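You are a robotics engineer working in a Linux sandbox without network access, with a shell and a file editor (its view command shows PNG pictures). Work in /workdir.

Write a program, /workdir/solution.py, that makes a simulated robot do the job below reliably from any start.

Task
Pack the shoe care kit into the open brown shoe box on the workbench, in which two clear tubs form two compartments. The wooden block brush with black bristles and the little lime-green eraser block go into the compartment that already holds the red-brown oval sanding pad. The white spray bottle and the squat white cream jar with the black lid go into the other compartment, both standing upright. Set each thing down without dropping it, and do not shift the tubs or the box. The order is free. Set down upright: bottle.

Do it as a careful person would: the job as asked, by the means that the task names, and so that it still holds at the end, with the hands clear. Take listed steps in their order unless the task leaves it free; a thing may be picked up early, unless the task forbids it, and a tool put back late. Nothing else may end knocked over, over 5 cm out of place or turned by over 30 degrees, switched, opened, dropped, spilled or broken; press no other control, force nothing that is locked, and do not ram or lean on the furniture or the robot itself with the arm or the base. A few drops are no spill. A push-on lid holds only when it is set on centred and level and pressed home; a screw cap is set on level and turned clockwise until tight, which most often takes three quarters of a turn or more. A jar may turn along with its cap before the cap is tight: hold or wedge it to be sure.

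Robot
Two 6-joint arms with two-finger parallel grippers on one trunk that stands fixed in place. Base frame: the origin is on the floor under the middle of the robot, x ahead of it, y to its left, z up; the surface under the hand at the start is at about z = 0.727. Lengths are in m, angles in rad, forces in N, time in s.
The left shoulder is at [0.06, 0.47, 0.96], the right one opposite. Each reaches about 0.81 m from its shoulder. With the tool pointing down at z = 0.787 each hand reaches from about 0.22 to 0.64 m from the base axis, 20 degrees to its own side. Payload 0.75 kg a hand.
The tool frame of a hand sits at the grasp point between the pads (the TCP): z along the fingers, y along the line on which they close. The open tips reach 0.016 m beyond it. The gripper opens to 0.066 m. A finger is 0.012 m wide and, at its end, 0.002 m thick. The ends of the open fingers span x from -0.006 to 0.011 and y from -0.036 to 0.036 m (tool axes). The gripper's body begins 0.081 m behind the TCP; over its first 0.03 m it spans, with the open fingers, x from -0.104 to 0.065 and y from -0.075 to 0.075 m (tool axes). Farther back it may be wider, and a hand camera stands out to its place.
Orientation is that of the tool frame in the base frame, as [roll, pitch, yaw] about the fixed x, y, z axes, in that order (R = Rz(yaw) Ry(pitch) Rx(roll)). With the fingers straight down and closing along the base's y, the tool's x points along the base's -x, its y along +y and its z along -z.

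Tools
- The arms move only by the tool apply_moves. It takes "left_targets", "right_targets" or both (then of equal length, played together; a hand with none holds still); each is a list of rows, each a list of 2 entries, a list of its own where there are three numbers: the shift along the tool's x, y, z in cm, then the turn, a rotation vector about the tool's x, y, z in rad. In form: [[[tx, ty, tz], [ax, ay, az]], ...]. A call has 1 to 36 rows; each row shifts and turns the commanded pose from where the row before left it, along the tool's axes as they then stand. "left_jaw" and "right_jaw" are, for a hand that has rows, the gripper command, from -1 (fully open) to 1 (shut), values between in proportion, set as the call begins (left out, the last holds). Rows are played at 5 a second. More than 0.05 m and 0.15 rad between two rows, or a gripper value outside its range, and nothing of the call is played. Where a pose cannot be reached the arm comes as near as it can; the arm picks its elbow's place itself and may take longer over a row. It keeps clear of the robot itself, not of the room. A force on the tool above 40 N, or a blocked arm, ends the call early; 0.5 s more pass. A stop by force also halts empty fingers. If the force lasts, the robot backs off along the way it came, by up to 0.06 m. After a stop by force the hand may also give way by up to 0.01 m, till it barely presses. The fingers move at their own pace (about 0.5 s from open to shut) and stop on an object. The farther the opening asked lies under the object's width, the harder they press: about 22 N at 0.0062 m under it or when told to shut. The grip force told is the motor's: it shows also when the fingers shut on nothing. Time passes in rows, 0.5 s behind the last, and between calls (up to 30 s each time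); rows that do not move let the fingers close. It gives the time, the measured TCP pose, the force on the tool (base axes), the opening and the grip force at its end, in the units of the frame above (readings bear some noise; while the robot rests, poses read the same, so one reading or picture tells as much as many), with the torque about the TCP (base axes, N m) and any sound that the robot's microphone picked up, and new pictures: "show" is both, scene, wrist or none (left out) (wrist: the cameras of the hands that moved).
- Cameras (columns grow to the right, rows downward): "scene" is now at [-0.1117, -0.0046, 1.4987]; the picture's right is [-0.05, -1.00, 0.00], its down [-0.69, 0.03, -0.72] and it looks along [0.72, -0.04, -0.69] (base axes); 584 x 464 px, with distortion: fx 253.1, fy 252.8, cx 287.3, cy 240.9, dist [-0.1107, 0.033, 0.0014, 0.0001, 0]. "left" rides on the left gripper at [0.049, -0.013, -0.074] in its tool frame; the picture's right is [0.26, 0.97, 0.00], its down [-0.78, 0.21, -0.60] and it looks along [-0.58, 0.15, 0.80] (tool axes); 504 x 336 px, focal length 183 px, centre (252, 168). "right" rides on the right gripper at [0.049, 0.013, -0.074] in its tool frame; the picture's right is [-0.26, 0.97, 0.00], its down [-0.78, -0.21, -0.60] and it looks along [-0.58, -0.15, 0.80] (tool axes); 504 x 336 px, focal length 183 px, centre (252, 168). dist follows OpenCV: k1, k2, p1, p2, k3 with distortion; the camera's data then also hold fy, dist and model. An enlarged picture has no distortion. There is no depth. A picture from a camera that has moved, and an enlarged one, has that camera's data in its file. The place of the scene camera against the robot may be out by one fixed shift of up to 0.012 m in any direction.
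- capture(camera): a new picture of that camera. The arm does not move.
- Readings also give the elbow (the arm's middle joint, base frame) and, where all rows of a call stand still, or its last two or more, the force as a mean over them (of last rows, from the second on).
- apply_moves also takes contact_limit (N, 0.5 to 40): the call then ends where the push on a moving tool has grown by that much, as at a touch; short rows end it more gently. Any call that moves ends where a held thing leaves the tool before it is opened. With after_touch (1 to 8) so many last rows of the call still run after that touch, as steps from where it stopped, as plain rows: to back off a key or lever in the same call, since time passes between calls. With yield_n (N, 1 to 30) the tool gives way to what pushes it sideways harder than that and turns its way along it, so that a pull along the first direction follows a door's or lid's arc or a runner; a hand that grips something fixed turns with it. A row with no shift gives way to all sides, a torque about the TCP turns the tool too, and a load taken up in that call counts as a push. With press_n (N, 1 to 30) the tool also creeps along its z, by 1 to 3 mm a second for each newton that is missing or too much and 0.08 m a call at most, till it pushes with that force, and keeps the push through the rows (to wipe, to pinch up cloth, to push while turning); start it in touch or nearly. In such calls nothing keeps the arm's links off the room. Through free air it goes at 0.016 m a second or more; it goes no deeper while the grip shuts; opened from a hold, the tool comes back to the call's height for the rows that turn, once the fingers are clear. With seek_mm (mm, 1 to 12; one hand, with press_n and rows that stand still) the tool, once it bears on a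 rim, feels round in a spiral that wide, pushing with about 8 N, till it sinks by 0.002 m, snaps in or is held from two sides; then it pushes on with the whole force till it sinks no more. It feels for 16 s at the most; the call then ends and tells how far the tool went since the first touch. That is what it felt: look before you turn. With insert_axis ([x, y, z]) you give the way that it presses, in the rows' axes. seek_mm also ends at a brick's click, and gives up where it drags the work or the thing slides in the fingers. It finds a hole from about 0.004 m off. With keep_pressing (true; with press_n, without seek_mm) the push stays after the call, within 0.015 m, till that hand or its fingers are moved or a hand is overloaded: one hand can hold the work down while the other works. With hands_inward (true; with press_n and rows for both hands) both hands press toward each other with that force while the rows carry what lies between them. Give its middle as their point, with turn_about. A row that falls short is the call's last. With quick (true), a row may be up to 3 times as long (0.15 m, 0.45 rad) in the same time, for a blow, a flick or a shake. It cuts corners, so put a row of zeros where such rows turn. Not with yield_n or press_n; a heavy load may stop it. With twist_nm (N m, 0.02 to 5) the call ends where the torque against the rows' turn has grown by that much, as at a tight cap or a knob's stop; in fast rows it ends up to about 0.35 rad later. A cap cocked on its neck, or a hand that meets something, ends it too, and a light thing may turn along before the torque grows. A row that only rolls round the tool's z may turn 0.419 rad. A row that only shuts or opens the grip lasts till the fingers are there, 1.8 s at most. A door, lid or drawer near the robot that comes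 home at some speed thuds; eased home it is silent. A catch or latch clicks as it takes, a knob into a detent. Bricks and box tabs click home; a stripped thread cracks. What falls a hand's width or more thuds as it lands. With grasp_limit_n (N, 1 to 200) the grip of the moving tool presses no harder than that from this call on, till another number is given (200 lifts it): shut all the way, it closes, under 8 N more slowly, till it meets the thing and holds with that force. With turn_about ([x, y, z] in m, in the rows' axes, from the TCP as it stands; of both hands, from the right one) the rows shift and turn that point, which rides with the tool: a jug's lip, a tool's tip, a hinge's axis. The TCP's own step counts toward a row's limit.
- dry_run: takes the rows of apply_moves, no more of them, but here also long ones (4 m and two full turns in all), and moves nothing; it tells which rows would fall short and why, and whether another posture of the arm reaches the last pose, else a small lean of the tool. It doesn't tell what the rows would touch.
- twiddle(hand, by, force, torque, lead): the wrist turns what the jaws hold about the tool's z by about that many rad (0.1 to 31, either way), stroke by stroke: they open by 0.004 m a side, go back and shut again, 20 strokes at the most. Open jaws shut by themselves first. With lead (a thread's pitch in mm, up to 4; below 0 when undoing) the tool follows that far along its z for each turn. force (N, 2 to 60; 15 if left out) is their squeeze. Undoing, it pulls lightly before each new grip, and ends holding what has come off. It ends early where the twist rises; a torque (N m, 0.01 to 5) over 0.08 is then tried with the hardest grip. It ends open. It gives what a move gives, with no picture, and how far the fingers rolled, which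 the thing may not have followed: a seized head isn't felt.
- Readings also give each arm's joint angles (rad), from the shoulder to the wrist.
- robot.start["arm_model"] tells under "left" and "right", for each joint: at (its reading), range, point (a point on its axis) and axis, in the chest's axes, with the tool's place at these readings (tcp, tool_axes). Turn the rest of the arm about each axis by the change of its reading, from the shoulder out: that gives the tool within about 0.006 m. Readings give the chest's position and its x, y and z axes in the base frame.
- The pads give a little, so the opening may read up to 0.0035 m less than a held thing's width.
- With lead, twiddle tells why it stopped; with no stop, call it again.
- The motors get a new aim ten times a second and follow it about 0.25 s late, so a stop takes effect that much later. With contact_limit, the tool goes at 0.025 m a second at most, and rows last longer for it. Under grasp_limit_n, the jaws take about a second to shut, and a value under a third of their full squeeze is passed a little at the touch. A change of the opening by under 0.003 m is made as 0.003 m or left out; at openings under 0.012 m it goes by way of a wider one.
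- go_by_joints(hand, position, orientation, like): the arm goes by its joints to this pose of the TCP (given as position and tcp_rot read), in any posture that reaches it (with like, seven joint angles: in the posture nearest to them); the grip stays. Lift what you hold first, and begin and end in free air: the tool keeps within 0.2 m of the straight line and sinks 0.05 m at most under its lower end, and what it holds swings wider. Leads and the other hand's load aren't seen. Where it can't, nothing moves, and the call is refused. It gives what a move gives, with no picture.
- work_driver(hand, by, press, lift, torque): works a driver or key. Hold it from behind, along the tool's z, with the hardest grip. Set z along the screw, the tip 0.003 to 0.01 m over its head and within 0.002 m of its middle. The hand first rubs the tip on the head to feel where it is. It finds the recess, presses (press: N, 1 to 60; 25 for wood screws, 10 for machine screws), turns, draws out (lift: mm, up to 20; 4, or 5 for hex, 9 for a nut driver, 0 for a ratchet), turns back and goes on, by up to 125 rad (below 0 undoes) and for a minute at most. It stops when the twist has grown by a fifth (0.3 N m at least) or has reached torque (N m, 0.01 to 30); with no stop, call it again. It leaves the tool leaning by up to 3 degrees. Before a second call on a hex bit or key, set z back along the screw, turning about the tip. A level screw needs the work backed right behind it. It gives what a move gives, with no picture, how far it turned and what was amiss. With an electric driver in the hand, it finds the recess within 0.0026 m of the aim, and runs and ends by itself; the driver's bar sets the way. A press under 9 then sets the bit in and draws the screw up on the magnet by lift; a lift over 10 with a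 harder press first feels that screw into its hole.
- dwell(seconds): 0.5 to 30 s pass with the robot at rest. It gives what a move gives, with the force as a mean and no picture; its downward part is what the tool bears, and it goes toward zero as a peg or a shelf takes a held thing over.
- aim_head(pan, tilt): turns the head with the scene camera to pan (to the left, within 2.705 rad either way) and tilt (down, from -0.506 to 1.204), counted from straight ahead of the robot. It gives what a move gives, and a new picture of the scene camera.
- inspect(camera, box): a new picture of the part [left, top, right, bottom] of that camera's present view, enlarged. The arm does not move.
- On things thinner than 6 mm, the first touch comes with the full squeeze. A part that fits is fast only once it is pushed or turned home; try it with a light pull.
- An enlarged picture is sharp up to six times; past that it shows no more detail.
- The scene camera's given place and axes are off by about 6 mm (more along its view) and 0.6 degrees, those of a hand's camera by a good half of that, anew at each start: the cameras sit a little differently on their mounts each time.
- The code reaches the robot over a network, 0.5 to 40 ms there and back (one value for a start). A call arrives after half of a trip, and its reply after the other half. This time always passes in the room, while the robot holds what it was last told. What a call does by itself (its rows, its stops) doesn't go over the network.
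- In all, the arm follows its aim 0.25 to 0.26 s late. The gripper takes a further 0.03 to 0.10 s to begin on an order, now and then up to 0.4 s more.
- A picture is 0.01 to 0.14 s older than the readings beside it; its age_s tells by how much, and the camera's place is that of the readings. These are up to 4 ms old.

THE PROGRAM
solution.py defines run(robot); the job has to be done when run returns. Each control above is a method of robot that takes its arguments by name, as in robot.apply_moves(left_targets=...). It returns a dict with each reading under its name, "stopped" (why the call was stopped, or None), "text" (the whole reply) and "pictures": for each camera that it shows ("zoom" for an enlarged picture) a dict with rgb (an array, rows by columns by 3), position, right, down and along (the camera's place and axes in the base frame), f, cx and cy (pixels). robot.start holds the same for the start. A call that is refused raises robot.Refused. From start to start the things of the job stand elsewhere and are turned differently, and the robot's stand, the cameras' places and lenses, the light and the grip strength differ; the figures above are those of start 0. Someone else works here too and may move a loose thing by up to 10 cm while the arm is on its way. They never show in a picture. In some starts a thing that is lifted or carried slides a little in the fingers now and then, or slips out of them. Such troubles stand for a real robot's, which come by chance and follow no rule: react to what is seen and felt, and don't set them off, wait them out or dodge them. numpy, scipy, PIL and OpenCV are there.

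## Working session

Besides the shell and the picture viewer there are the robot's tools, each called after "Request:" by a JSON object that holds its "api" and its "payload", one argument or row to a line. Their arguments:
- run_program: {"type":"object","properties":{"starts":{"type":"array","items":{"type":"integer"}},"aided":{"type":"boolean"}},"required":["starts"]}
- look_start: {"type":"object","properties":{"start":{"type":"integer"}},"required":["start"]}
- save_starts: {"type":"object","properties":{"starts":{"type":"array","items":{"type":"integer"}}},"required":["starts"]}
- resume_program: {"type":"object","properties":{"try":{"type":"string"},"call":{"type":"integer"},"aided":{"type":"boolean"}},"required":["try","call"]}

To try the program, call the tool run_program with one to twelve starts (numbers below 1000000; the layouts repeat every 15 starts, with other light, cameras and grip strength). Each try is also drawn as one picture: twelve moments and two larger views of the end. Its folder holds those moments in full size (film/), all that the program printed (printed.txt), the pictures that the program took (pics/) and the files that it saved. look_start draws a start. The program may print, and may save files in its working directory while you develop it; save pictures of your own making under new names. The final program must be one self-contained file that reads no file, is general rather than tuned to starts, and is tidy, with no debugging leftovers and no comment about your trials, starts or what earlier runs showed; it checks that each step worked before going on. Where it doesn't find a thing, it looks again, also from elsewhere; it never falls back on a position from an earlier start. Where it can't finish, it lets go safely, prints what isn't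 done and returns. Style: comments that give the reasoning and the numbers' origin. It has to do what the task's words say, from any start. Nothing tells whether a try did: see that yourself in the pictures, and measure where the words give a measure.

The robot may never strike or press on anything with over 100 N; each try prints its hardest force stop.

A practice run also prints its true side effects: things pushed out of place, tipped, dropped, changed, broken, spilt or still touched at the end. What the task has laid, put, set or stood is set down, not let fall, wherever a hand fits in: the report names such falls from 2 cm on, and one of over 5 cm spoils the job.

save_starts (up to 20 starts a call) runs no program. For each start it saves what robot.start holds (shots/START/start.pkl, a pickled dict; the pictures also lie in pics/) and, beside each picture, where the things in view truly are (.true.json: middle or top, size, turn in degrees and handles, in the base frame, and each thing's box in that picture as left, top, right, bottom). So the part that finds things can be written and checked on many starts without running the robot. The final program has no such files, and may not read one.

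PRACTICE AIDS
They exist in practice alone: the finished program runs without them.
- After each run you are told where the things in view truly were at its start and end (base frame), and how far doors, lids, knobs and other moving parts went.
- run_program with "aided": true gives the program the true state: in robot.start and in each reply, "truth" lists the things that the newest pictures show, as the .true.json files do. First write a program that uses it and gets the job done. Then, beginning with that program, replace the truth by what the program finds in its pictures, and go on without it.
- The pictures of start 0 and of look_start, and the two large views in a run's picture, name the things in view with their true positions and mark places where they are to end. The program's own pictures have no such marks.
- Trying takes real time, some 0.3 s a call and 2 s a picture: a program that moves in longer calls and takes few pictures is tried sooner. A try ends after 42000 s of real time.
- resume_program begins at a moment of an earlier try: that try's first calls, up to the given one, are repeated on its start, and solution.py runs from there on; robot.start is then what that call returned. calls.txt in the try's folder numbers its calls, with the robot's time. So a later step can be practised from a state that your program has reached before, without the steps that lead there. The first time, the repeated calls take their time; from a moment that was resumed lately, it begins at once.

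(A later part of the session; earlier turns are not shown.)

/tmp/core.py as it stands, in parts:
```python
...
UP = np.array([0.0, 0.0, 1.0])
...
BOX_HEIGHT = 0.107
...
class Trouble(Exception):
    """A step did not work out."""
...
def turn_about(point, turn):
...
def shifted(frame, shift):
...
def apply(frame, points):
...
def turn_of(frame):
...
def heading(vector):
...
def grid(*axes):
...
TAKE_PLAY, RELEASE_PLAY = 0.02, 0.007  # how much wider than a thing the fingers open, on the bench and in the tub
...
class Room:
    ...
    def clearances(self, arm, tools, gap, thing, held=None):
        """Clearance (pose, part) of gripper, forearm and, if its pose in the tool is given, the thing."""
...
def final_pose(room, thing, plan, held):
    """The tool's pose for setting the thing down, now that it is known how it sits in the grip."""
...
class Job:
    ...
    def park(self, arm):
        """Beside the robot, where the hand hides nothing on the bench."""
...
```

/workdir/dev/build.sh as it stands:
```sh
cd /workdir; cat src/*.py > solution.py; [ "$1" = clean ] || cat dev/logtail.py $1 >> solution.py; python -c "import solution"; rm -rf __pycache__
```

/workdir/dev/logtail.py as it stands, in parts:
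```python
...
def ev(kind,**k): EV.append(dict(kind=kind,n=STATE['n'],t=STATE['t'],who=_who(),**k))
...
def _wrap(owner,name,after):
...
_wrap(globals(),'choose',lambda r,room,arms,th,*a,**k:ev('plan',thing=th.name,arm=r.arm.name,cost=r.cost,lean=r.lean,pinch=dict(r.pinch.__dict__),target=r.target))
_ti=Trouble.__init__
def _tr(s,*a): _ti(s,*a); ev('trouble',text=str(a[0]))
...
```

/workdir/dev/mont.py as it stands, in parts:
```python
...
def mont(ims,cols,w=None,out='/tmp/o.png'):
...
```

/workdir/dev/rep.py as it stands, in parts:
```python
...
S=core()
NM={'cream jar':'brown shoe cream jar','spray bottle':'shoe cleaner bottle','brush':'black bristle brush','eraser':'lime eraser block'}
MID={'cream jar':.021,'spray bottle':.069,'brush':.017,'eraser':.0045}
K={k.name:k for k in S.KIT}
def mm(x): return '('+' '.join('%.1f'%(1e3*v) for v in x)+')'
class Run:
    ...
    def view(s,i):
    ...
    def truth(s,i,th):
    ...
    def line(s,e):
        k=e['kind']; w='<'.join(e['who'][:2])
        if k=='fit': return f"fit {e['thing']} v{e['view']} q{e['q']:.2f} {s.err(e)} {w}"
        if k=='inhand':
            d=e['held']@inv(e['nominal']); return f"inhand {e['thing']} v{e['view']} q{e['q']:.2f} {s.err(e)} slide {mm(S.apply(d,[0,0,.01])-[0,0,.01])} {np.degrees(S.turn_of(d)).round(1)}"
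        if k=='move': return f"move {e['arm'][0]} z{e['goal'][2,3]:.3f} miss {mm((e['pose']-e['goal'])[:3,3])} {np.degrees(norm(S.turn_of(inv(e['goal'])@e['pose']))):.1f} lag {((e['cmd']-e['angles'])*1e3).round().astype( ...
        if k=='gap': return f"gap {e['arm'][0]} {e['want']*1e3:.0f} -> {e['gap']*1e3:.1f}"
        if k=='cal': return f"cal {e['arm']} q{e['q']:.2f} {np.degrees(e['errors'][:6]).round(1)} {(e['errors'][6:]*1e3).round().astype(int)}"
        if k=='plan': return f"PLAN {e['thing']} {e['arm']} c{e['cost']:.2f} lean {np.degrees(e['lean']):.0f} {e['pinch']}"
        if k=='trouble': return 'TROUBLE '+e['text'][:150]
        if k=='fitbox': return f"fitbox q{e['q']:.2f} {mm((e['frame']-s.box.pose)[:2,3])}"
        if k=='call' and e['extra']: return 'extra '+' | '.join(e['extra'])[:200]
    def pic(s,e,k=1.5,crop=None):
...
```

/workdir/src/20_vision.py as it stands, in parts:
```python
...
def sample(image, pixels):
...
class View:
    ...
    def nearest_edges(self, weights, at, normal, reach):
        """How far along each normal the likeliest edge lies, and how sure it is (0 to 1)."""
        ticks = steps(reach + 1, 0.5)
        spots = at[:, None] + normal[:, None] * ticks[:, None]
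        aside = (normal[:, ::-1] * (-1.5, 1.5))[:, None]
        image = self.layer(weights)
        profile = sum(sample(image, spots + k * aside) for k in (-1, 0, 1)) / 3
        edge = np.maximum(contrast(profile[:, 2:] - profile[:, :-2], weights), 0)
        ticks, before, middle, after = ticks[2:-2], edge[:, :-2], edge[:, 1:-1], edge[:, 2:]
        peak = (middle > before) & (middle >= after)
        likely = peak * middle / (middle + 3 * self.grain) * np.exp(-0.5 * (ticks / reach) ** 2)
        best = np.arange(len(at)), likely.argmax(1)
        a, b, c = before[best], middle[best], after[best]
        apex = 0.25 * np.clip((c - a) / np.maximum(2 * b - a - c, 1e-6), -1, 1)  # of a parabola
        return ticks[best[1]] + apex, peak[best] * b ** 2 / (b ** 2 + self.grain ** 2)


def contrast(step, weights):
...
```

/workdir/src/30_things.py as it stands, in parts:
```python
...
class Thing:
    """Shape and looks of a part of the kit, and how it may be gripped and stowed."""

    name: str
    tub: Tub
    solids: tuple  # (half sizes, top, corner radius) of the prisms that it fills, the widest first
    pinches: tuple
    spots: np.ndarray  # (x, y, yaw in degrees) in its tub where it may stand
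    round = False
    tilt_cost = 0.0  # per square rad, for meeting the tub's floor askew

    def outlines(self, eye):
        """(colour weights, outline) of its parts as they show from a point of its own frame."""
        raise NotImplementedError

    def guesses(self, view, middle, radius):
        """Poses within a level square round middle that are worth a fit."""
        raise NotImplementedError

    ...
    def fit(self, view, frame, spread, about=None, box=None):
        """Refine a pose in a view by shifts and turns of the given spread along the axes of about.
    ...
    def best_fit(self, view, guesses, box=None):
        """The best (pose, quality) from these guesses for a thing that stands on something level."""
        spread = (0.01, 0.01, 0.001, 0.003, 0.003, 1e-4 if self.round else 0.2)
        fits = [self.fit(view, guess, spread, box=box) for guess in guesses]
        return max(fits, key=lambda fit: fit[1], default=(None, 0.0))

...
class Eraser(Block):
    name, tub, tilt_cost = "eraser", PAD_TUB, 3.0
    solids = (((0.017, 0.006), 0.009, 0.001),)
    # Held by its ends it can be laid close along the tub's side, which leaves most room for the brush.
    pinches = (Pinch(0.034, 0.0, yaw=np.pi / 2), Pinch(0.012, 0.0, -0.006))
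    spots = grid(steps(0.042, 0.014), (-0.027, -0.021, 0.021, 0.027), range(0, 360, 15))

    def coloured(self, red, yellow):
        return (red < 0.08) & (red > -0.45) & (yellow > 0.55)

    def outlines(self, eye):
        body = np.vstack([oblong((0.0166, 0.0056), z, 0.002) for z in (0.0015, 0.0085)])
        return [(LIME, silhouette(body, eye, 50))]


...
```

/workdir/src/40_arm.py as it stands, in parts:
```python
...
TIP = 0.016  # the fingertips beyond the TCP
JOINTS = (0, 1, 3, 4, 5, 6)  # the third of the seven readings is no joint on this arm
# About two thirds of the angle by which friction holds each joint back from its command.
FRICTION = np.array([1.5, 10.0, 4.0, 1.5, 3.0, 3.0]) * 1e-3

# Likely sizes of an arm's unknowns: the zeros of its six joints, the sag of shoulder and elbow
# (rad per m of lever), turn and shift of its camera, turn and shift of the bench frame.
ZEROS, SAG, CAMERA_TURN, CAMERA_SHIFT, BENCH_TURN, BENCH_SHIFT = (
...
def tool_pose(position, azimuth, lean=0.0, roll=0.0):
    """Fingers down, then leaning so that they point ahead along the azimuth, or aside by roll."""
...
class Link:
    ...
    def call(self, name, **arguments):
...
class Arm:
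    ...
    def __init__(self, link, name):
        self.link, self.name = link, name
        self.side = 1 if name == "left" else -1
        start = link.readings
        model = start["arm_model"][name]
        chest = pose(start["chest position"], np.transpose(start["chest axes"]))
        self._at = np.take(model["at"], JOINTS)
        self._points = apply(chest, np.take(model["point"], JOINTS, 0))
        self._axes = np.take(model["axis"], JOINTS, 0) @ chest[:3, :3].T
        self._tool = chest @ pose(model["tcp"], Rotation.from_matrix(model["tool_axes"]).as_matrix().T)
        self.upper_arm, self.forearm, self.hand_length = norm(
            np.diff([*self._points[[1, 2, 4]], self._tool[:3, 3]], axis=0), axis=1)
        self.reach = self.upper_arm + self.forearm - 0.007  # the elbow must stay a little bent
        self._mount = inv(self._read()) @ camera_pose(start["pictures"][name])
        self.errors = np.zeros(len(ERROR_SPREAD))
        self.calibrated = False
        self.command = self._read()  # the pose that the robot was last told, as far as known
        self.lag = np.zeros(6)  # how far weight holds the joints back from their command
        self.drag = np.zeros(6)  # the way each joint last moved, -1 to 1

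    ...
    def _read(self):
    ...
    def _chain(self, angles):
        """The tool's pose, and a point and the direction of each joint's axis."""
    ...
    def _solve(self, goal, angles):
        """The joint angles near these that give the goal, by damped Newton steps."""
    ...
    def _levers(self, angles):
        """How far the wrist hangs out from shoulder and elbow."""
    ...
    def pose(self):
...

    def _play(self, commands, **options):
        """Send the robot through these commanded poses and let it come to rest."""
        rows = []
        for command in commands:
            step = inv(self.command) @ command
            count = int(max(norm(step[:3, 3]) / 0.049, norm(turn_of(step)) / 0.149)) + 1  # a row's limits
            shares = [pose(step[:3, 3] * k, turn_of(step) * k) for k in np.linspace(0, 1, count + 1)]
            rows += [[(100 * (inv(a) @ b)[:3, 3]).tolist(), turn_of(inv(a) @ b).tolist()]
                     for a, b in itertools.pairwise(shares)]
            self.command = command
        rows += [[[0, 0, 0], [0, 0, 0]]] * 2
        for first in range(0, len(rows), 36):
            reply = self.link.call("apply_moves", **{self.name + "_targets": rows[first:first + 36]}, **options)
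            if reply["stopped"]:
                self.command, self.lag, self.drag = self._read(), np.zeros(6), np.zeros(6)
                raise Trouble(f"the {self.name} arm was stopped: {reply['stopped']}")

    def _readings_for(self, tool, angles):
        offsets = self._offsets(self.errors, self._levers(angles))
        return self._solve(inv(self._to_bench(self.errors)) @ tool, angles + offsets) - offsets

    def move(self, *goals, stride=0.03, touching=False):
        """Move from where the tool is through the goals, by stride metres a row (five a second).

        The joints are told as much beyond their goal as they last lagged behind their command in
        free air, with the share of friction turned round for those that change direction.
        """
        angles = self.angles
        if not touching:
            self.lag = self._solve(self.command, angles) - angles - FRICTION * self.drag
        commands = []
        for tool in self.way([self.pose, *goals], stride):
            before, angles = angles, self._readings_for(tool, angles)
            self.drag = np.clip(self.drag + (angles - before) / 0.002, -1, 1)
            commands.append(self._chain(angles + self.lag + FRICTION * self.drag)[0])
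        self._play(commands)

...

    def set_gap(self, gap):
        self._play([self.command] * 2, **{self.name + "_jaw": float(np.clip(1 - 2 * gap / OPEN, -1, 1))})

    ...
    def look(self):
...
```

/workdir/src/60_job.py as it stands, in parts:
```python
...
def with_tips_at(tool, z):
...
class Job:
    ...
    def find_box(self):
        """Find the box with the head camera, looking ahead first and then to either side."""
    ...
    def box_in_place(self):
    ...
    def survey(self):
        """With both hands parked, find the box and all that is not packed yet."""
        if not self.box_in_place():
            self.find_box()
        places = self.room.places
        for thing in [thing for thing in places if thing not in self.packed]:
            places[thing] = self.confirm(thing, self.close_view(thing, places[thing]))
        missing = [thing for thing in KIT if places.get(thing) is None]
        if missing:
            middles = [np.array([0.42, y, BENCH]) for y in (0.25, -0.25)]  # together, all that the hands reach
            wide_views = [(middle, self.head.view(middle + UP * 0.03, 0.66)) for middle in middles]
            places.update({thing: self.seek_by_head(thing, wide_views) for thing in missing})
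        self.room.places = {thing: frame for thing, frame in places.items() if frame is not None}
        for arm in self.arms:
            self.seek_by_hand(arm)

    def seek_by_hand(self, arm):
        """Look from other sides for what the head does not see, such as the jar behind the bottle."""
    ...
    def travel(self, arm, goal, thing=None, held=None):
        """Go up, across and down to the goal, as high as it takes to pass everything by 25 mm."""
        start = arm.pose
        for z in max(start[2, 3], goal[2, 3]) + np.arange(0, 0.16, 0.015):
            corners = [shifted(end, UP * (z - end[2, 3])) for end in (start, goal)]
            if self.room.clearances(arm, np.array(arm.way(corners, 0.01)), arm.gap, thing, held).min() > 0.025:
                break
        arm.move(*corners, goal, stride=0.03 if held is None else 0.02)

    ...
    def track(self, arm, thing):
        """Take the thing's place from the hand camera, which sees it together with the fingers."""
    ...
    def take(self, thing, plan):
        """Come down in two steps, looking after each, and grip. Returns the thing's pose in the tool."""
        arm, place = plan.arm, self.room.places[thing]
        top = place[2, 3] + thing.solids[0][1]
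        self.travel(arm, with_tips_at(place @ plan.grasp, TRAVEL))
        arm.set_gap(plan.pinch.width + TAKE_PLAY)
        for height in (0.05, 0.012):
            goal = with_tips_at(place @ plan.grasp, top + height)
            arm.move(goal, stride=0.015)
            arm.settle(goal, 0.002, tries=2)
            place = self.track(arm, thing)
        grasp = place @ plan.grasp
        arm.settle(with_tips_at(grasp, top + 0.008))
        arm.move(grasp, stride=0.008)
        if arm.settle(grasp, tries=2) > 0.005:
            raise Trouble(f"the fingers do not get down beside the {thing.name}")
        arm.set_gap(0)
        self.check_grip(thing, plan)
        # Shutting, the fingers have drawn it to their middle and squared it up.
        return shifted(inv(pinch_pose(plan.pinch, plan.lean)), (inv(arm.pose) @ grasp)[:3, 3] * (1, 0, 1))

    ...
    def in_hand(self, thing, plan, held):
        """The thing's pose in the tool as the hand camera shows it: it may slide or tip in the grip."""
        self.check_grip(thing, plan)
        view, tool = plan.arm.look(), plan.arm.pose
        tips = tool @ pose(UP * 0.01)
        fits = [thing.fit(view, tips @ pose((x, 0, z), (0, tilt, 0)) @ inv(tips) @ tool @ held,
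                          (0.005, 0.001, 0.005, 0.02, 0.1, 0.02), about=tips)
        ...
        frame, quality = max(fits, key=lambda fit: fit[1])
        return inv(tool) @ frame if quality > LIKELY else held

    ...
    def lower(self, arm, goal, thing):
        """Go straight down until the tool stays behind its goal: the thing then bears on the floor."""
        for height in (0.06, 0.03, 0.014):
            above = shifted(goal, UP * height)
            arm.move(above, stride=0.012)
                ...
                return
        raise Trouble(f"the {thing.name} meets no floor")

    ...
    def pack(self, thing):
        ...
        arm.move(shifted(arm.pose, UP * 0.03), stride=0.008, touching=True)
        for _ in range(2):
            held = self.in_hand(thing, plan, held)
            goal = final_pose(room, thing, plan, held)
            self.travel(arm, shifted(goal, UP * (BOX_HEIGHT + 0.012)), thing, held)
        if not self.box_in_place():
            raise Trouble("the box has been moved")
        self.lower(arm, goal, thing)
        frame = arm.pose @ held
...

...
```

```bash
cd /workdir && python - <<'EOF'
def edit(path,*pairs):
    s=open(path).read()
    for a,b in pairs:
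        assert a in s,a
        s=s.replace(a,b)
    open(path,'w').write(s)
edit('src/40_arm.py',('''    def _readings_for(self''','''    def reset_command(self):
        """Rows are steps from a commanded pose that the robot does not tell. Set it to a known one."""
        readings = self.link.readings
        self.command = self._read()
        self.link.call("go_by_joints", hand=self.name, position=readings[self.name + "_position"],
                       orientation=readings[self.name + "_tcp_rot"], like=readings[self.name + "_joint angles"])

    def _readings_for(self'''))
EOF
cat > dev/fric.py <<'EOF'
def _run(robot):
    j=Job(robot); rng=np.random.default_rng(1); out=[]
    for a in j.arms: j.park(a)
    for a in j.arms:
        p=a._read(); a.reset_command(); print(a.name,(a._read()-p)[:3,3]*1e3); a._play([a.command]); print((a._read()-p)[:3,3]*1e3)
        for pos,az,lean in(((.3,.2,.95),-.5,.1),((.45,.25,.95),-.8,.2),((.5,.12,.95),-.7,.3),((.51,.06,.95),-.7,.3),((.5,.07,.95),0,.3),((.3,.45,.95),0,.1)):
            q=a._solve(tool_pose(np.array(pos)*(1,a.side,1),az*a.side,lean),a.angles)
            try:
                for d in((0,0),(1,1),(-1,-1),(1,1)):
                    c=q+.035*np.array([d[0]*.4,d[0],d[1],d[0]*.6,d[1]*.6,d[0]*.6]); q0=a.angles; a._play([a._chain(c)[0]]); out.append((a.name,c,q0,a.angles))
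                    if d[0]: print(a.name[0],a._levers(q).round(2),'%.2f'%q[2],d[0],((c-a.angles)*1e3).round(1),round(norm(j.link.readings[a.name+'_contact_force'])))
            except Trouble as e: print(e); a.reset_command()
        j.park(a)
    pickle.dump(out,open('fric.pkl','wb'))
EOF
bash dev/build.sh dev/fric.py
```

```text
(no output)
```

Request:
{"api": "run_program", "payload": {
  "starts": [0,1],
  "aided": true
}}

```text
start 0: the program ran to its end; ended at 86 s after 56 calls; force stops 0; side effects: none; picture: runs/007_start0/film.png
truly, at the start (base frame, m): brown shoe cream jar middle [0.45, 0.24, 0.748], turned -90.0 degrees; suds box top [0.5, 0.07, 0.735], turned -90.0 degrees; black bristle brush middle [0.464, -0.261, 0.744], turned 32.0 degrees; rinse box top [0.5, -0.07, 0.735], turned -90.0 degrees; lime eraser block middle [0.254, -0.202, 0.731], turned -131.0 degrees; shoe cleaner bottle middle [0.297, 0.087, 0.796], turned 90.0 degrees; shoe cleaner spray button middle [0.297, 0.087, 0.886], slid to -0.0 (shut 0.0, open 0.006); shoe cleaner spray top middle [0.297, 0.087, 0.863], turned 90.0 degrees; cream jar lid middle [0.45, 0.24, 0.766], turned -90.0 degrees; soapy water box middle [0.5, 0.07, 0.76], turned -90.0 degrees; brown shoe box middle [0.5, 0.0, 0.78], turned -90.0 degrees; rinse water box middle [0.5, -0.07, 0.762], turned -90.0 degrees; oval sanding pad middle [0.5, -0.07, 0.737], turned -90.0 degrees
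truly, at the end (base frame, m): brown shoe cream jar middle [0.45, 0.24, 0.748], turned -90.0 degrees; suds box top [0.5, 0.07, 0.735], turned -90.0 degrees; black bristle brush middle [0.464, -0.261, 0.744], turned 32.0 degrees; rinse box top [0.5, -0.07, 0.735], turned -90.0 degrees; lime eraser block middle [0.254, -0.202, 0.731], turned -131.0 degrees; shoe cleaner bottle middle [0.297, 0.087, 0.796], turned 90.0 degrees; brown shoe box lid middle [0.34, -0.53, 0.742], turned -90.0 degrees; black trainer middle [0.533, -0.45, 0.779], turned 90.0 degrees
truly, parts that move: shoe cleaner spray button slides from 0 (shut) to 6 (open) mm: -0 at the start, -0 to -0 on the way, -0 at the end; sneaker tongue turns from 0 (shut) to 115 (open) degrees: 6 at the start, 6 to 6 on the way, 6 at the end
left [-0.1  0.   0. ]
[-0.1  0.   0. ]
l [0.34 0.28] 1.93 1 [ 4.2 -2.5 -1.1  0.2  7.5  7.7] 6
l [0.34 0.28] 1.93 -1 [ -3.  -33.2 -11.8   0.3  -9.4  -0.4] 6
l [0.34 0.28] 1.93 1 [-1.5  2.1 -5.2  3.2  7.9  2.7] 5
l [0.41 0.29] 1.66 1 [-0.3 -3.7  0.2  1.4  2.3  3.1] 5
l [0.41 0.29] 1.66 -1 [ -6.2 -36.2 -15.8   2.7   2.9  -9.4] 8
l [0.41 0.29] 1.66 1 [ 0.6 -2.4 -1.1  4.4  5.4 -2.2] 6
l [0.5 0.3] 1.17 1 [ 3.6 -6.8 -4.   1.9  3.6  4.3] 5
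l [0.5 0.3] 1.17 -1 [ -3.5 -47.1 -14.4  -0.3  -5.4  -5.6] 8
l [0.5 0.3] 1.17 1 [ 0.8 -6.7  1.2  3.3  4.4  2. ] 6
l [0.55 0.3 ] 0.80 1 [ 1.  -9.2  1.3  1.3  2.   2.5] 9
l [0.55 0.3 ] 0.80 -1 [ -3.1 -53.1  -7.9  -1.9 -14.5  -5. ] 8
l [0.55 0.3 ] 0.80 1 [-1.4 -9.3 14.2  1.7 -6.7 -2.9] 7
l [0.55 0.3 ] 0.77 1 [ 1.1 -3.6 -8.2  0.  10.2 -2.1] 5
l [0.55 0.3 ] 0.77 -1 [ -3.8 -44.2 -23.2   0.3   3.7  -2.8] 16
l [0.55 0.3 ] 0.77 1 [ 1.8 -2.8 -7.8  3.1  6.3  6.1] 8
l [0.22 0.28] 2.34 1 [ 7.8 -4.9 -1.7  2.8 10.9  7.1] 4
l [0.22 0.28] 2.34 -1 [  1.9 -24.9 -14.6  -1.6   0.6   5.1] 7
l [0.22 0.28] 2.34 1 [ 9.2  1.9  0.1  3.   4.3 11.4] 4
right [0.1 0.  0. ]
[0.1 0.  0. ]
r [0.34 0.28] 1.93 1 [ 5.3 -1.8  3.4  3.4 -1.3  1.6] 4
r [0.34 0.28] 1.93 -1 [  1.4 -29.8 -14.6  -1.9  -5.    5. ] 8
r [0.34 0.28] 1.93 1 [ 0.3 -2.6  5.5  4.3 -0.9 -2.8] 6
r [0.41 0.29] 1.66 1 [-0.9 -3.3  4.3  6.1  1.1  2.1] 5
r [0.41 0.29] 1.66 -1 [ -4.2 -36.6 -13.2  -0.4  -2.5  -5. ] 7
r [0.41 0.29] 1.66 1 [ 1.6 -5.   7.4  6.8 -2.1  2. ] 5
r [0.5 0.3] 1.17 1 [  4.  -10.3   0.9   2.5   2.4   1.5] 4
r [0.5 0.3] 1.17 -1 [  0.5 -41.9 -18.3  -3.   -2.6   2.1] 7
r [0.5 0.3] 1.17 1 [  4.2 -14.8  21.    5.3 -13.3   3. ] 6
r [0.55 0.3 ] 0.79 1 [  0.4 -11.8   9.1   5.8  -5.4  -1.4] 9
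r [0.55 0.3 ] 0.79 -1 [ -2.2 -52.3  -8.2  -1.9  -8.7   1.4] 7
r [0.55 0.3 ] 0.79 1 [ -0.1  -1.5 -14.5   4.8  16.   -3.4] 7
r [0.55 0.3 ] 0.77 1 [  4.9 -14.5  13.9   1.5  -5.2   6.6] 7
r [0.55 0.3 ] 0.77 -1 [ -1.2 -50.6 -10.6  -3.1  -7.7  -0.1] 7
r [0.55 0.3 ] 0.77 1 [  0.8 -11.7   6.9  -1.2  -8.8   2.5] 17
r [0.22 0.28] 2.34 1 [4.2 0.8 5.4 0.8 0.3 4.3] 6
r [0.22 0.28] 2.34 -1 [ -3.4 -22.  -13.6  -0.3  -1.7  -8.6] 8
r [0.22 0.28] 2.34 1 [-0.8 -2.1  1.9  6.5  6.2 -5.1] 7
robot time 86 s, 56 calls, cpu 0 s

start 1: the program ran to its end; ended at 86 s after 56 calls; force stops 0; side effects: none; picture: runs/007_start1/film.png
truly, at the start (base frame, m): brown shoe cream jar middle [0.45, 0.24, 0.748], turned -90.0 degrees; suds box top [0.5, 0.07, 0.735], turned -90.0 degrees; black bristle brush middle [0.345, -0.284, 0.744], turned 21.0 degrees; rinse box top [0.5, -0.07, 0.735], turned -90.0 degrees; lime eraser block middle [0.302, 0.011, 0.731], turned 147.0 degrees; shoe cleaner bottle middle [0.242, 0.179, 0.796], turned 149.0 degrees; shoe cleaner spray button middle [0.242, 0.179, 0.886], slid to -0.0 (shut 0.0, open 0.006); shoe cleaner spray top middle [0.242, 0.179, 0.863], turned 149.0 degrees; rinse water box middle [0.5, -0.07, 0.762], turned -90.0 degrees; brown shoe box middle [0.5, 0.0, 0.78], turned -90.0 degrees; oval sanding pad middle [0.5, -0.07, 0.737], turned -90.0 degrees; cream jar lid middle [0.45, 0.24, 0.766], turned -90.0 degrees; soapy water box middle [0.5, 0.07, 0.76], turned -90.0 degrees
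truly, at the end (base frame, m): brown shoe cream jar middle [0.45, 0.24, 0.748], turned -90.0 degrees; suds box top [0.5, 0.07, 0.735], turned -90.0 degrees; black bristle brush middle [0.345, -0.284, 0.744], turned 21.0 degrees; rinse box top [0.5, -0.07, 0.735], turned -90.0 degrees; lime eraser block middle [0.302, 0.011, 0.731], turned 147.0 degrees; shoe cleaner bottle middle [0.242, 0.179, 0.796], turned 149.0 degrees; brown shoe box lid middle [0.34, -0.53, 0.742], turned -90.0 degrees; shoe cleaner spray button middle [0.242, 0.179, 0.886], slid to -0.0 (shut 0.0, open 0.006); shoe cleaner spray top middle [0.242, 0.179, 0.863], turned 149.0 degrees; black trainer middle [0.533, -0.45, 0.779], turned 90.0 degrees; sponge middle [0.535, -0.705, 0.743]
truly, parts that move: shoe cleaner spray button slides from 0 (shut) to 6 (open) mm: -0 at the start, -0 to -0 on the way, -0 at the end; sneaker tongue turns from 0 (shut) to 115 (open) degrees: 6 at the start, 6 to 6 on the way, 6 at the end
left [0.1 0.2 0. ]
[0.1 0.2 0. ]
l [0.34 0.28] 1.93 1 [ -4.2   8.    3.2   3.3 -11.   -6.7] 5
l [0.34 0.28] 1.93 -1 [ -6.7 -33.6 -11.5  -2.8 -10.5  -4.6] 7
l [0.34 0.28] 1.93 1 [-0.  -0.8  2.8  4.   4.5 -2.1] 5
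l [0.41 0.29] 1.66 1 [ 5.2 -8.2 10.3  1.6 -1.4  6.1] 5
l [0.41 0.29] 1.66 -1 [ -0.5 -56.4   7.3  -3.3 -11.3   2.2] 8
l [0.41 0.29] 1.66 1 [  2.4 -14.3  19.4   5.3  -1.2   4.6] 4
l [0.5 0.3] 1.18 1 [  4.4 -10.    6.9   4.3   1.8   7. ] 5
l [0.5 0.3] 1.18 -1 [  1.2 -52.4  -9.1  -2.8  -3.3   1.8] 10
l [0.5 0.3] 1.18 1 [  4.9 -13.4  11.    2.1  -2.9   8.3] 6
l [0.55 0.3 ] 0.80 1 [ -1.4  -0.1 -15.5   4.4   5.6  -4.7] 8
l [0.55 0.3 ] 0.80 -1 [ -5.4 -43.  -17.2  -0.9 -10.2  -1.9] 7
l [0.55 0.3 ] 0.80 1 [ 2.4 -0.2 -6.4  3.9  0.6 -0.8] 6
l [0.55 0.3 ] 0.77 1 [  4.8 -16.2   9.8   1.5   0.7   6.3] 11
l [0.55 0.3 ] 0.77 -1 [ -1.9 -81.2  45.3  -5.  -31.5   3.4] 8
l [0.55 0.3 ] 0.77 1 [  5.8 -22.1  34.2  -0.5 -12.8  12.1] 6
l [0.22 0.28] 2.34 1 [-4.4  5.2 -9.4  3.6 13.5 -5.4] 6
l [0.22 0.28] 2.34 -1 [ -3.8 -19.5 -16.9   1.8   1.1  -1.1] 7
l [0.22 0.28] 2.34 1 [-0.2  8.5 -4.3  3.2  2.1 -1.1] 5
right [ 0.  -0.1  0. ]
[ 0.  -0.1  0. ]
r [0.34 0.28] 1.93 1 [ 8.6  5.3 -4.9 -1.9  4.1 10.1] 5
r [0.34 0.28] 1.93 -1 [ -4.5 -25.7 -17.9  -2.6  -7.7  -9.4] 7
r [0.34 0.28] 1.93 1 [ 1.7 -2.7  8.2  3.9  1.1 -0.3] 5
r [0.41 0.29] 1.66 1 [-1.  -7.4  2.1  5.2 -1.9 -2.5] 6
r [0.41 0.29] 1.66 -1 [ -2.4 -29.  -27.3  -2.5   2.6   1. ] 7
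r [0.41 0.29] 1.66 1 [12.7  1.3 -2.9  2.3  2.1 17.5] 4
r [0.5 0.3] 1.17 1 [ 3.2 -3.7  5.2  6.4 -4.7  6.8] 5
r [0.5 0.3] 1.17 -1 [ -6.1 -42.8 -13.9  -0.1 -10.2  -6.3] 7
r [0.5 0.3] 1.17 1 [  6.8 -10.8   0.3  -0.1   0.2   9.1] 10
r [0.55 0.3 ] 0.79 1 [  7.5   0.8 -10.9   1.6   8.1   6.8] 6
r [0.55 0.3 ] 0.79 -1 [  1.5 -37.9 -41.6  -6.8  13.4   2. ] 7
r [0.55 0.3 ] 0.79 1 [  3.1   7.  -33.1   3.1  17.1   2.1] 9
r [0.55 0.3 ] 0.77 1 [ 9.3 -6.5  0.1 -4.8  5.2 14.7] 7
r [0.55 0.3 ] 0.77 -1 [ -0.3 -64.9  23.8  -5.3 -10.2   2.1] 34
r [0.55 0.3 ] 0.77 1 [  0.8 -16.9  26.9   1.3 -12.8   8.5] 6
r [0.22 0.28] 2.34 1 [ 4.2  5.1 -1.9  5.8  6.9  0.2] 5
r [0.22 0.28] 2.34 -1 [  1.3 -24.  -15.4  -6.1   4.6   2.7] 7
r [0.22 0.28] 2.34 1 [ 6.2 -2.5  3.3  5.3  7.2  9.3] 5
robot time 86 s, 56 calls, cpu 1 s
```

```bash
cd /workdir && cat > dev/fric.py <<'EOF'
def _run(robot):
    j=Job(robot)
    for a in j.arms: j.park(a)
    a=j.arms[1]; a.reset_command(); P=tool_pose((.42,-.47,1.05),0)
    def series(tag,d,n,rows=1,alt=False,**k):
        a._play([shifted(P,UP*.02),P]); o=[]
        for i in range(n+1):
            o.append((a._read()-a.command)[:3,3]*1e3)
            if i<n: c=a.command; a._play([shifted(c,np.array(d)*(-1 if alt and i%2 else 1)*(r+1)/rows) for r in range(rows)],**k)
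        o=np.array(o).round(1); print(tag); print('  x',o[:,0],'\n  y',o[:,1],'\n  z',o[:,2])
    for d in(.0005,.002,.005,.012): series('down %g'%d,-UP*d,8)
    series('down 12 in 12 rows',-UP*.012,8,12)
    series('down 12 contact',-UP*.012,8,contact_limit=40)
    series('40 alt',-UP*.04,8,alt=True)
    series('side 1mm',(0,.001,0),8)
EOF
bash dev/build.sh dev/fric.py
```

```text
(no output)
```

Request:
{"api": "run_program", "payload": {
  "starts": [1],
  "aided": true
}}

```text
start 1: the program ran to its end; ended at 113 s after 75 calls; force stops 0; side effects: none; picture: runs/008_start1/film.png
truly, at the start (base frame, m): brown shoe cream jar middle [0.45, 0.24, 0.748], turned -90.0 degrees; suds box top [0.5, 0.07, 0.735], turned -90.0 degrees; black bristle brush middle [0.345, -0.284, 0.744], turned 21.0 degrees; rinse box top [0.5, -0.07, 0.735], turned -90.0 degrees; lime eraser block middle [0.302, 0.011, 0.731], turned 147.0 degrees; shoe cleaner bottle middle [0.242, 0.179, 0.796], turned 149.0 degrees; shoe cleaner spray button middle [0.242, 0.179, 0.886], slid to -0.0 (shut 0.0, open 0.006); shoe cleaner spray top middle [0.242, 0.179, 0.863], turned 149.0 degrees; rinse water box middle [0.5, -0.07, 0.762], turned -90.0 degrees; brown shoe box middle [0.5, 0.0, 0.78], turned -90.0 degrees; oval sanding pad middle [0.5, -0.07, 0.737], turned -90.0 degrees; cream jar lid middle [0.45, 0.24, 0.766], turned -90.0 degrees; soapy water box middle [0.5, 0.07, 0.76], turned -90.0 degrees
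truly, at the end (base frame, m): brown shoe cream jar middle [0.45, 0.24, 0.748], turned -90.0 degrees; suds box top [0.5, 0.07, 0.735], turned -90.0 degrees; black bristle brush middle [0.345, -0.284, 0.744], turned 21.0 degrees; rinse box top [0.5, -0.07, 0.735], turned -90.0 degrees; lime eraser block middle [0.302, 0.011, 0.731], turned 147.0 degrees; shoe cleaner bottle middle [0.242, 0.179, 0.796], turned 149.0 degrees; black trainer middle [0.533, -0.45, 0.779], turned 90.0 degrees; brown shoe box lid middle [0.34, -0.53, 0.742], turned -90.0 degrees; black trainer middle [0.638, -0.437, 0.779], turned 91.0 degrees; sponge middle [0.535, -0.705, 0.743]; shoe cleaner spray button middle [0.242, 0.179, 0.886], slid to -0.0 (shut 0.0, open 0.006); shoe cleaner spray top middle [0.242, 0.179, 0.863], turned 149.0 degrees; polish tin lid middle [0.645, -0.715, 0.746], turned -80.0 degrees
truly, parts that move: shoe cleaner spray button slides from 0 (shut) to 6 (open) mm: -0 at the start, -0 to -0 on the way, -0 at the end
down 0.0005
  x [-1.4 -1.5 -1.3 -1.3 -0.8 -0.8 -0.3 -0.2 -0.2] 
  y [-0.1 -0.1 -0.3 -0.3  0.   0.  -0.2 -0.2 -0.2] 
  z [-0.9 -0.5 -0.6 -0.1 -0.1  0.4 -0.7 -0.6 -0.2]
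down 0.002
  x [ 0.3 -0.1  0.2  0.1  0.6 -0.4 -0.6 -0.8 -0.1] 
  y [-0.2 -0.1  0.1 -0.1  0.  -0.1 -0.1 -0.1 -0.1] 
  z [-0.6 -1.  -0.4 -1.2 -0.8 -1.4 -1.  -0.9 -0.1]
down 0.005
  x [ 1.   0.6  1.4  0.2  0.  -0.1 -0.4  0.1  0.7] 
  y [-0.1 -0.2 -0.1 -0.2 -0.3 -0.2 -0.3 -0.2 -0.2] 
  z [ 0.6 -0.3 -0.  -1.2 -1.2 -0.5 -0.2 -0.4 -0.3]
down 0.012
  x [ 2.2  1.3  0.3  0.3 -0.1  0.7 -0.4 -0.4  0.6] 
  y [ 0.  -0.2 -0.3 -0.2 -0.2 -0.3 -0.2 -0.2 -0.3] 
  z [-5.4 -4.  -3.3 -1.5  0.1  0.9  0.6  0.9  2.2]
down 12 in 12 rows
  x [ 2.1  1.8  0.9  0.9 -0.6 -0.3 -0.3 -0.2 -0.4] 
  y [-0.2 -0.1  0.  -0.2 -0.3 -0.4 -0.2 -0.2 -0.6] 
  z [-8.1 -7.8 -7.4 -4.9 -4.2  0.2 -0.5 -0.5 -0.9]
down 12 contact
  x [ 2.1  0.9  0.3  0.   0.1 -0.5  0.3 -0.4 -0.6] 
  y [0.  0.2 0.2 0.2 0.3 0.2 0.2 0.1 0. ] 
  z [-9.5 -8.8 -9.1 -6.6 -3.8 -1.1  0.7  0.3 -0.4]
40 alt
  x [ 0.9  0.2 -4.1 -2.3 -2.7 -0.5 -2.7 -1.6 -1.9] 
  y [-2.6 -2.6 -2.4 -3.2 -3.2 -3.1 -1.6 -1.4 -1.2] 
  z [ -8.1  -3.6 -14.4  -5.6 -13.5  -1.9 -14.   -3.  -12. ]
side 1mm
  x [-0.7 -0.6 -0.6 -0.6 -0.6 -0.6 -0.6 -0.6 -0.7] 
  y [-1.3 -1.8 -1.  -1.5 -1.  -1.5 -0.7 -0.8 -1.2] 
  z [-8.6 -8.8 -8.7 -8.7 -8.6 -8.6 -8.6 -8.8 -8.6]
robot time 113 s, 75 calls, cpu 0 s
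```

```bash
cd /workdir && cat > dev/ed.py <<'EOF'
def edit(path,*pairs):
    path='/workdir/'+path; s=open(path).read()
    for p in pairs:
        if len(p)==2:
            assert p[0] in s,p[0]; s=s.replace(*p)
        else:
            i=s.index(p[0]); j=len(s) if p[1] is None else s.index(p[1],i); s=s[:i]+p[2]+s[j:]
    open(path,'w').write(s)
EOF
PYTHONPATH=dev python -B - <<'EOF'
from ed import edit
edit('src/40_arm.py',
('# About two thirds of the angle','\n# Likely sizes','''# Measured by moving the joints to and fro, in rad and in rad per m that the wrist hangs out from the
# shoulder: how far weight and friction hold each joint back from its command. Friction is put a
# sixth too low, so that a joint that turns round falls short rather than overshoots.
WEIGHT = np.array([[0, 0, -6, 0, 0, 0], [0, -55, 0, 0, 0, 0]]) * 1e-3
FRICTION = np.array([[2, 3.5, 6.5, 2, 3, 2], [0, 26, 0, 0, 0, 0]]) * 1e-3
'''),
('        self.lag = np.zeros(6)','        self.drag','''        self.stray = np.zeros(6)  # shift and turn of the command beyond what weight and friction explain
'''),
('    def _play(self','    def reset_command','''    def _play(self, commands, **options):
        """Send the robot through these commanded poses and let it come to rest. Returns why it stopped early."""
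        rows = []
        for command in commands:
            step = inv(self.command) @ command
            count = int(max(norm(step[:3, 3]) / 0.049, norm(turn_of(step)) / 0.149)) + 1  # a row's limits
            shares = [pose(step[:3, 3] * k, turn_of(step) * k) for k in np.linspace(0, 1, count + 1)]
            rows += [[(100 * (inv(a) @ b)[:3, 3]).tolist(), turn_of(inv(a) @ b).tolist()]
                     for a, b in itertools.pairwise(shares)]
            self.command = command
        rows += [[[0, 0, 0], [0, 0, 0]]] * 2
        for first in range(0, len(rows), 36):
            stop = self.link.call("apply_moves", **{self.name + "_targets": rows[first:first + 36]}, **options)["stopped"]
            if stop:
                self.command, self.stray, self.drag = self._read(), np.zeros(6), np.zeros(6)
                self.drag = np.clip(-self._lag(self.angles, 0) / (self._lag(self.angles, 1) - self._lag(self.angles, 0)), -1, 1)
                return stop
        return None

    def _lag(self, angles, drag):
        return (1, self._levers(angles)[0]) @ (WEIGHT + FRICTION * drag)

'''),
('    def move(self, *goals','    def set_gap','''    def _follow(self, way, touching):
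        """Go along these poses, telling each joint as much beyond them as it will lag behind."""
        angles, start, commands = self.angles, self.pose, []
        if not touching:
            expected = self._chain(angles + self._lag(angles, self.drag))[0]
            self.stray = np.r_[(self.command - expected)[:3, 3], turn_of(self.command @ inv(expected))]
        for tool in way:
            before, angles = angles, self._readings_for(tool, angles)
            self.drag = np.clip(self.drag + (angles - before) / 0.002, -1, 1)
            command = self._chain(angles + self._lag(angles, self.drag))[0]
            stray = self.stray / (1 + (norm((tool - start)[:3, 3]) / 0.1) ** 2)  # it holds for short ways only
            commands.append(shifted(turn_about(command[:3, 3], stray[3:]) @ command, stray[:3]))
        return self._play(commands)

    def move(self, *goals, stride=0.025, touching=False):
        """Move from where the tool is through the goals, by stride metres a row (five a second).

        With the elbow nearly straight, friction alone can read as 40 N. Such a stop is gone on from.
        """
        way = self.way([self.pose, *goals], stride)
        for _ in range(4):
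            stop = self._follow(way, touching)
            if stop is None:
                return
            if "force" not in stop or self.angles[2] > 1.1:
                break
            here = self.pose
            way = way[np.argmin([norm((tool - here)[:3, 3]) for tool in way]):]
        raise Trouble(f"the {self.name} arm was {stop}")

    def descend(self, goal, *heights):
        """Come down to the goal with a halt at each height over it.

        Each leg makes good the error of the one before, and the shoulder, which has most friction,
        keeps turning the same way. Returns the shift that then remains, in the tool's axes.
        """
        for height in (*heights, 0):
            above = shifted(goal, UP * height)
            if above[2, 3] < self.pose[2, 3] or not height:
                self.move(above, stride=0.012)
        return self.miss(goal)

    def miss(self, goal):
        return apply(goal - self.pose, UP * TIP)

'''),
("Returns the shift that then remains, in the tool's axes.","Returns the way that the fingertips still lack."))
edit('src/60_job.py',
('        for height in (0.05, 0.012):','        arm.set_gap(0)','''        for height in (0.05, 0.014):
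            arm.descend(with_tips_at(place @ plan.grasp, top + height), 0.015)
            place = self.track(arm, thing)
        grasp = place @ plan.grasp
        miss = arm.descend(with_tips_at(grasp, top + 0.005), 0.004)
        for _ in range(3):  # the jar leaves only 3 mm on either side
            if abs(miss @ grasp[:3, 1]) > 0.001 or norm(miss[:2]) > 0.003:
                miss = arm.descend(shifted(grasp, UP * (arm.pose - grasp)[2, 3]))
        if norm(arm.descend(grasp, 0.015, 0.004)) > 0.006:
            raise Trouble(f"the fingers do not get down beside the {thing.name}")
'''),
('        for height in (0.06, 0.03, 0.014):','        raise Trouble(f"the {thing.name} meets','''        arm.descend(shifted(goal, UP * 0.005), 0.075, 0.055, 0.035, 0.02, 0.01, 0.004)
        for depth in np.arange(-0.001, 0.025, 0.003):
            aim = shifted(goal, -UP * depth)
            arm.move(aim, stride=0.003, touching=True)
            if arm.miss(aim)[2] < -0.007:
                return
'''),
("        for _ in range(2):\n            held = self.in_hand","        if not self.box_in_place():\n            raise Trouble(\"the box has been moved",'''        held = self.in_hand(thing, plan, held)
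        self.travel(arm, shifted(final_pose(room, thing, plan, held), UP * (BOX_HEIGHT + 0.005)), thing, held)
        held = self.in_hand(thing, plan, held)
        goal = final_pose(room, thing, plan, held)
'''),
("        for arm in self.arms:\n            self.park(arm)\n        self.find_box()","        for arm in self.arms:\n            self.park(arm)\n            arm.reset_command()\n        self.find_box()"),
("stride=0.03 if held is None else 0.02","stride=0.025 if held is None else 0.018"),
('        fits = [thing.fit(view, tips @','        return inv(tool) @ frame','''        tries = grid((-1, 0, 1), (-1, 0, 1), (-1, 0, 1))
        fits = [thing.fit(view, tips @ pose((0.006 * x, 0, 0.006 * z), (0, thing.sway * tilt, 0)) @ inv(tips) @ tool @ held,
                          (0.005, 0.001, 0.005, 0.02, thing.sway, 0.02), about=tips) for x, z, tilt in tries]
        frame, quality = fits[np.argmax([quality for _, quality in fits] - 0.02 * abs(tries).sum(1))]
'''))
edit('src/30_things.py',
("    round = False\n","    round = False\n    sway = 0.15  # rad by which it may tip between the fingers\n"),
("    # Held by its ends","    sway = 0.01  # it hardly shows, and hardly matters\n    # Held by its ends"),
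("(-0.027, -0.021, 0.021, 0.027)","(-0.026, -0.02, 0.02, 0.026)"),
("(0.01, 0.01, 0.001, 0.003,","(0.01, 0.01, 0.0005, 0.003,"))
edit('src/20_vision.py',
('''        profile = sum(sample(image, spots + k * aside) for k in (-1, 0, 1)) / 3
        edge = np.maximum(contrast(profile[:, 2:] - profile[:, :-2], weights), 0)
''','''        left, straight, right = (sample(image, spots + k * aside) for k in (-1, 0, 1))
        profile = (left + straight + right) / 3
        edge = np.maximum(contrast(profile[:, 2:] - profile[:, :-2], weights), 0)
        slant = abs(contrast(right - left, weights))[:, 2:-2] / 3  # clutter has edges that run any way
'''),
("        peak = (middle > before) & (middle >= after)\n","        peak = ((middle > before) & (middle >= after)) / (1 + (slant / (0.3 * middle + 0.3 * self.grain)) ** 4)\n"))
edit('dev/logtail.py',("_ti=Trouble","""_lg=Job.let_go
def _let(s,arm,*a,**k): arm.look(); ev('release',view=len(VIEWS)-1,pose=arm.pose); return _lg(s,arm,*a,**k)
Job.let_go=_let
_wrap(globals(),'final_pose',lambda r,room,th,plan,held:ev('final',thing=th.name,frame=r@held,clear=room.clearances(plan.arm,r[None],plan.pinch.width+RELEASE_PLAY,th,held)[0]))
_ti=Trouble"""))
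edit('dev/rep.py',("        if k=='trouble'","""        if k=='final': s.cur=e['thing']; return f"final {e['thing']} {mm(S.apply(inv(s.W if s.W is not None else np.eye(4))@e['frame'],S.UP*MID[e['thing']]))} yaw {np.degrees(S.heading(e['frame'][:,0])):.0f} tilt {np.degrees(np.arccos(min(1,e['frame'][2,2]))):.0f} clear {mm(e['clear'][[1,2,3,6]])}"
        if k=='release': return 'release '+str([(n[-6:],t['centre'],t['foot_top_z'][0],t['tilt']) for n,t in s.views[e['view']][1].items() if n==NM.get(getattr(s,'cur',''))])
        if k=='trouble'"""),("if k=='call' and e['extra']:","if k=='call' and [x for x in e['extra'] if not x.startswith('stops so')]:"))
EOF
cat > /tmp/b.py <<'EOF'
import sys; sys.path.insert(0,'/workdir/dev')
from rep import *
r=Run('006_start0'); ims=[]
for e in r.ev:
    if e['kind'] in('fit','inhand') and e['frame'] is not None:
        v=r.view(e['view']); f,q=K[e['thing']].best_fit(v,[e['frame']],r.box if e['kind']=='fit' else None); print(e['thing'][-3:],'v%d %.2f>%.2f'%(e['view'],e['q'],q),end='; ')
        if e['thing']=='spray bottle' and e['view'] in(21,22,52,53,54,56):
            t=r.truth(e['view'],e['thing']); e=dict(e,frame=S.pose(t[0]-S.UP*.069)); ims.append(r.pic(e,k={21:2.4,22:4}.get(e['view'],2),crop=280))
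mont(ims,3,500)
EOF
python /tmp/b.py
```

```text
jar v15 0.74>0.67; jar v17 0.68>0.65; ser v16 0.88>0.75; ser v18 0.75>0.65; ush v15 0.45>0.32; ush v19 0.20>0.12; ush v16 0.76>0.73; ush v20 0.63>0.61; tle v15 0.85>0.81; tle v21 0.83>0.80; jar v22 0.87>0.80; tle v22 0.70>0.64; jar v23 0.86>0.81; jar v24 0.89>0.85; jar v25 0.92>0.86; jar v26 0.84>0.71; jar v28 0.87>0.84; ser v30 0.78>0.68; ush v31 0.64>0.62; tle v32 0.84>0.80; ser v33 0.74>0.65; ser v34 0.81>0.74; ser v35 0.90>0.82; ser v36 0.99>0.98; ser v37 0.96>0.95; ser v39 0.96>0.88; ush v41 0.64>0.62; tle v42 0.84>0.81; ush v43 0.55>0.52; ush v44 0.73>0.74; ush v45 0.80>0.80; ush v46 0.81>0.79; ush v47 0.73>0.69; ush v49 0.49>0.47; ser v49 0.98>0.89; tle v51 0.85>0.81; tle v52 0.80>0.77; tle v53 0.87>0.85; tle v54 0.85>0.83; tle v55 0.84>0.78; tle v56 0.67>0.57; tle v58 0.18>0.10; tle v59 0.52>0.24; tle v61 0.36>0.21; tle v60 0.50>0.43; tle v62 0.43>0.37; tle v63 0.59>0.28; tle v64 0.34>0.17; tle v64 0.59>0.32; 
```

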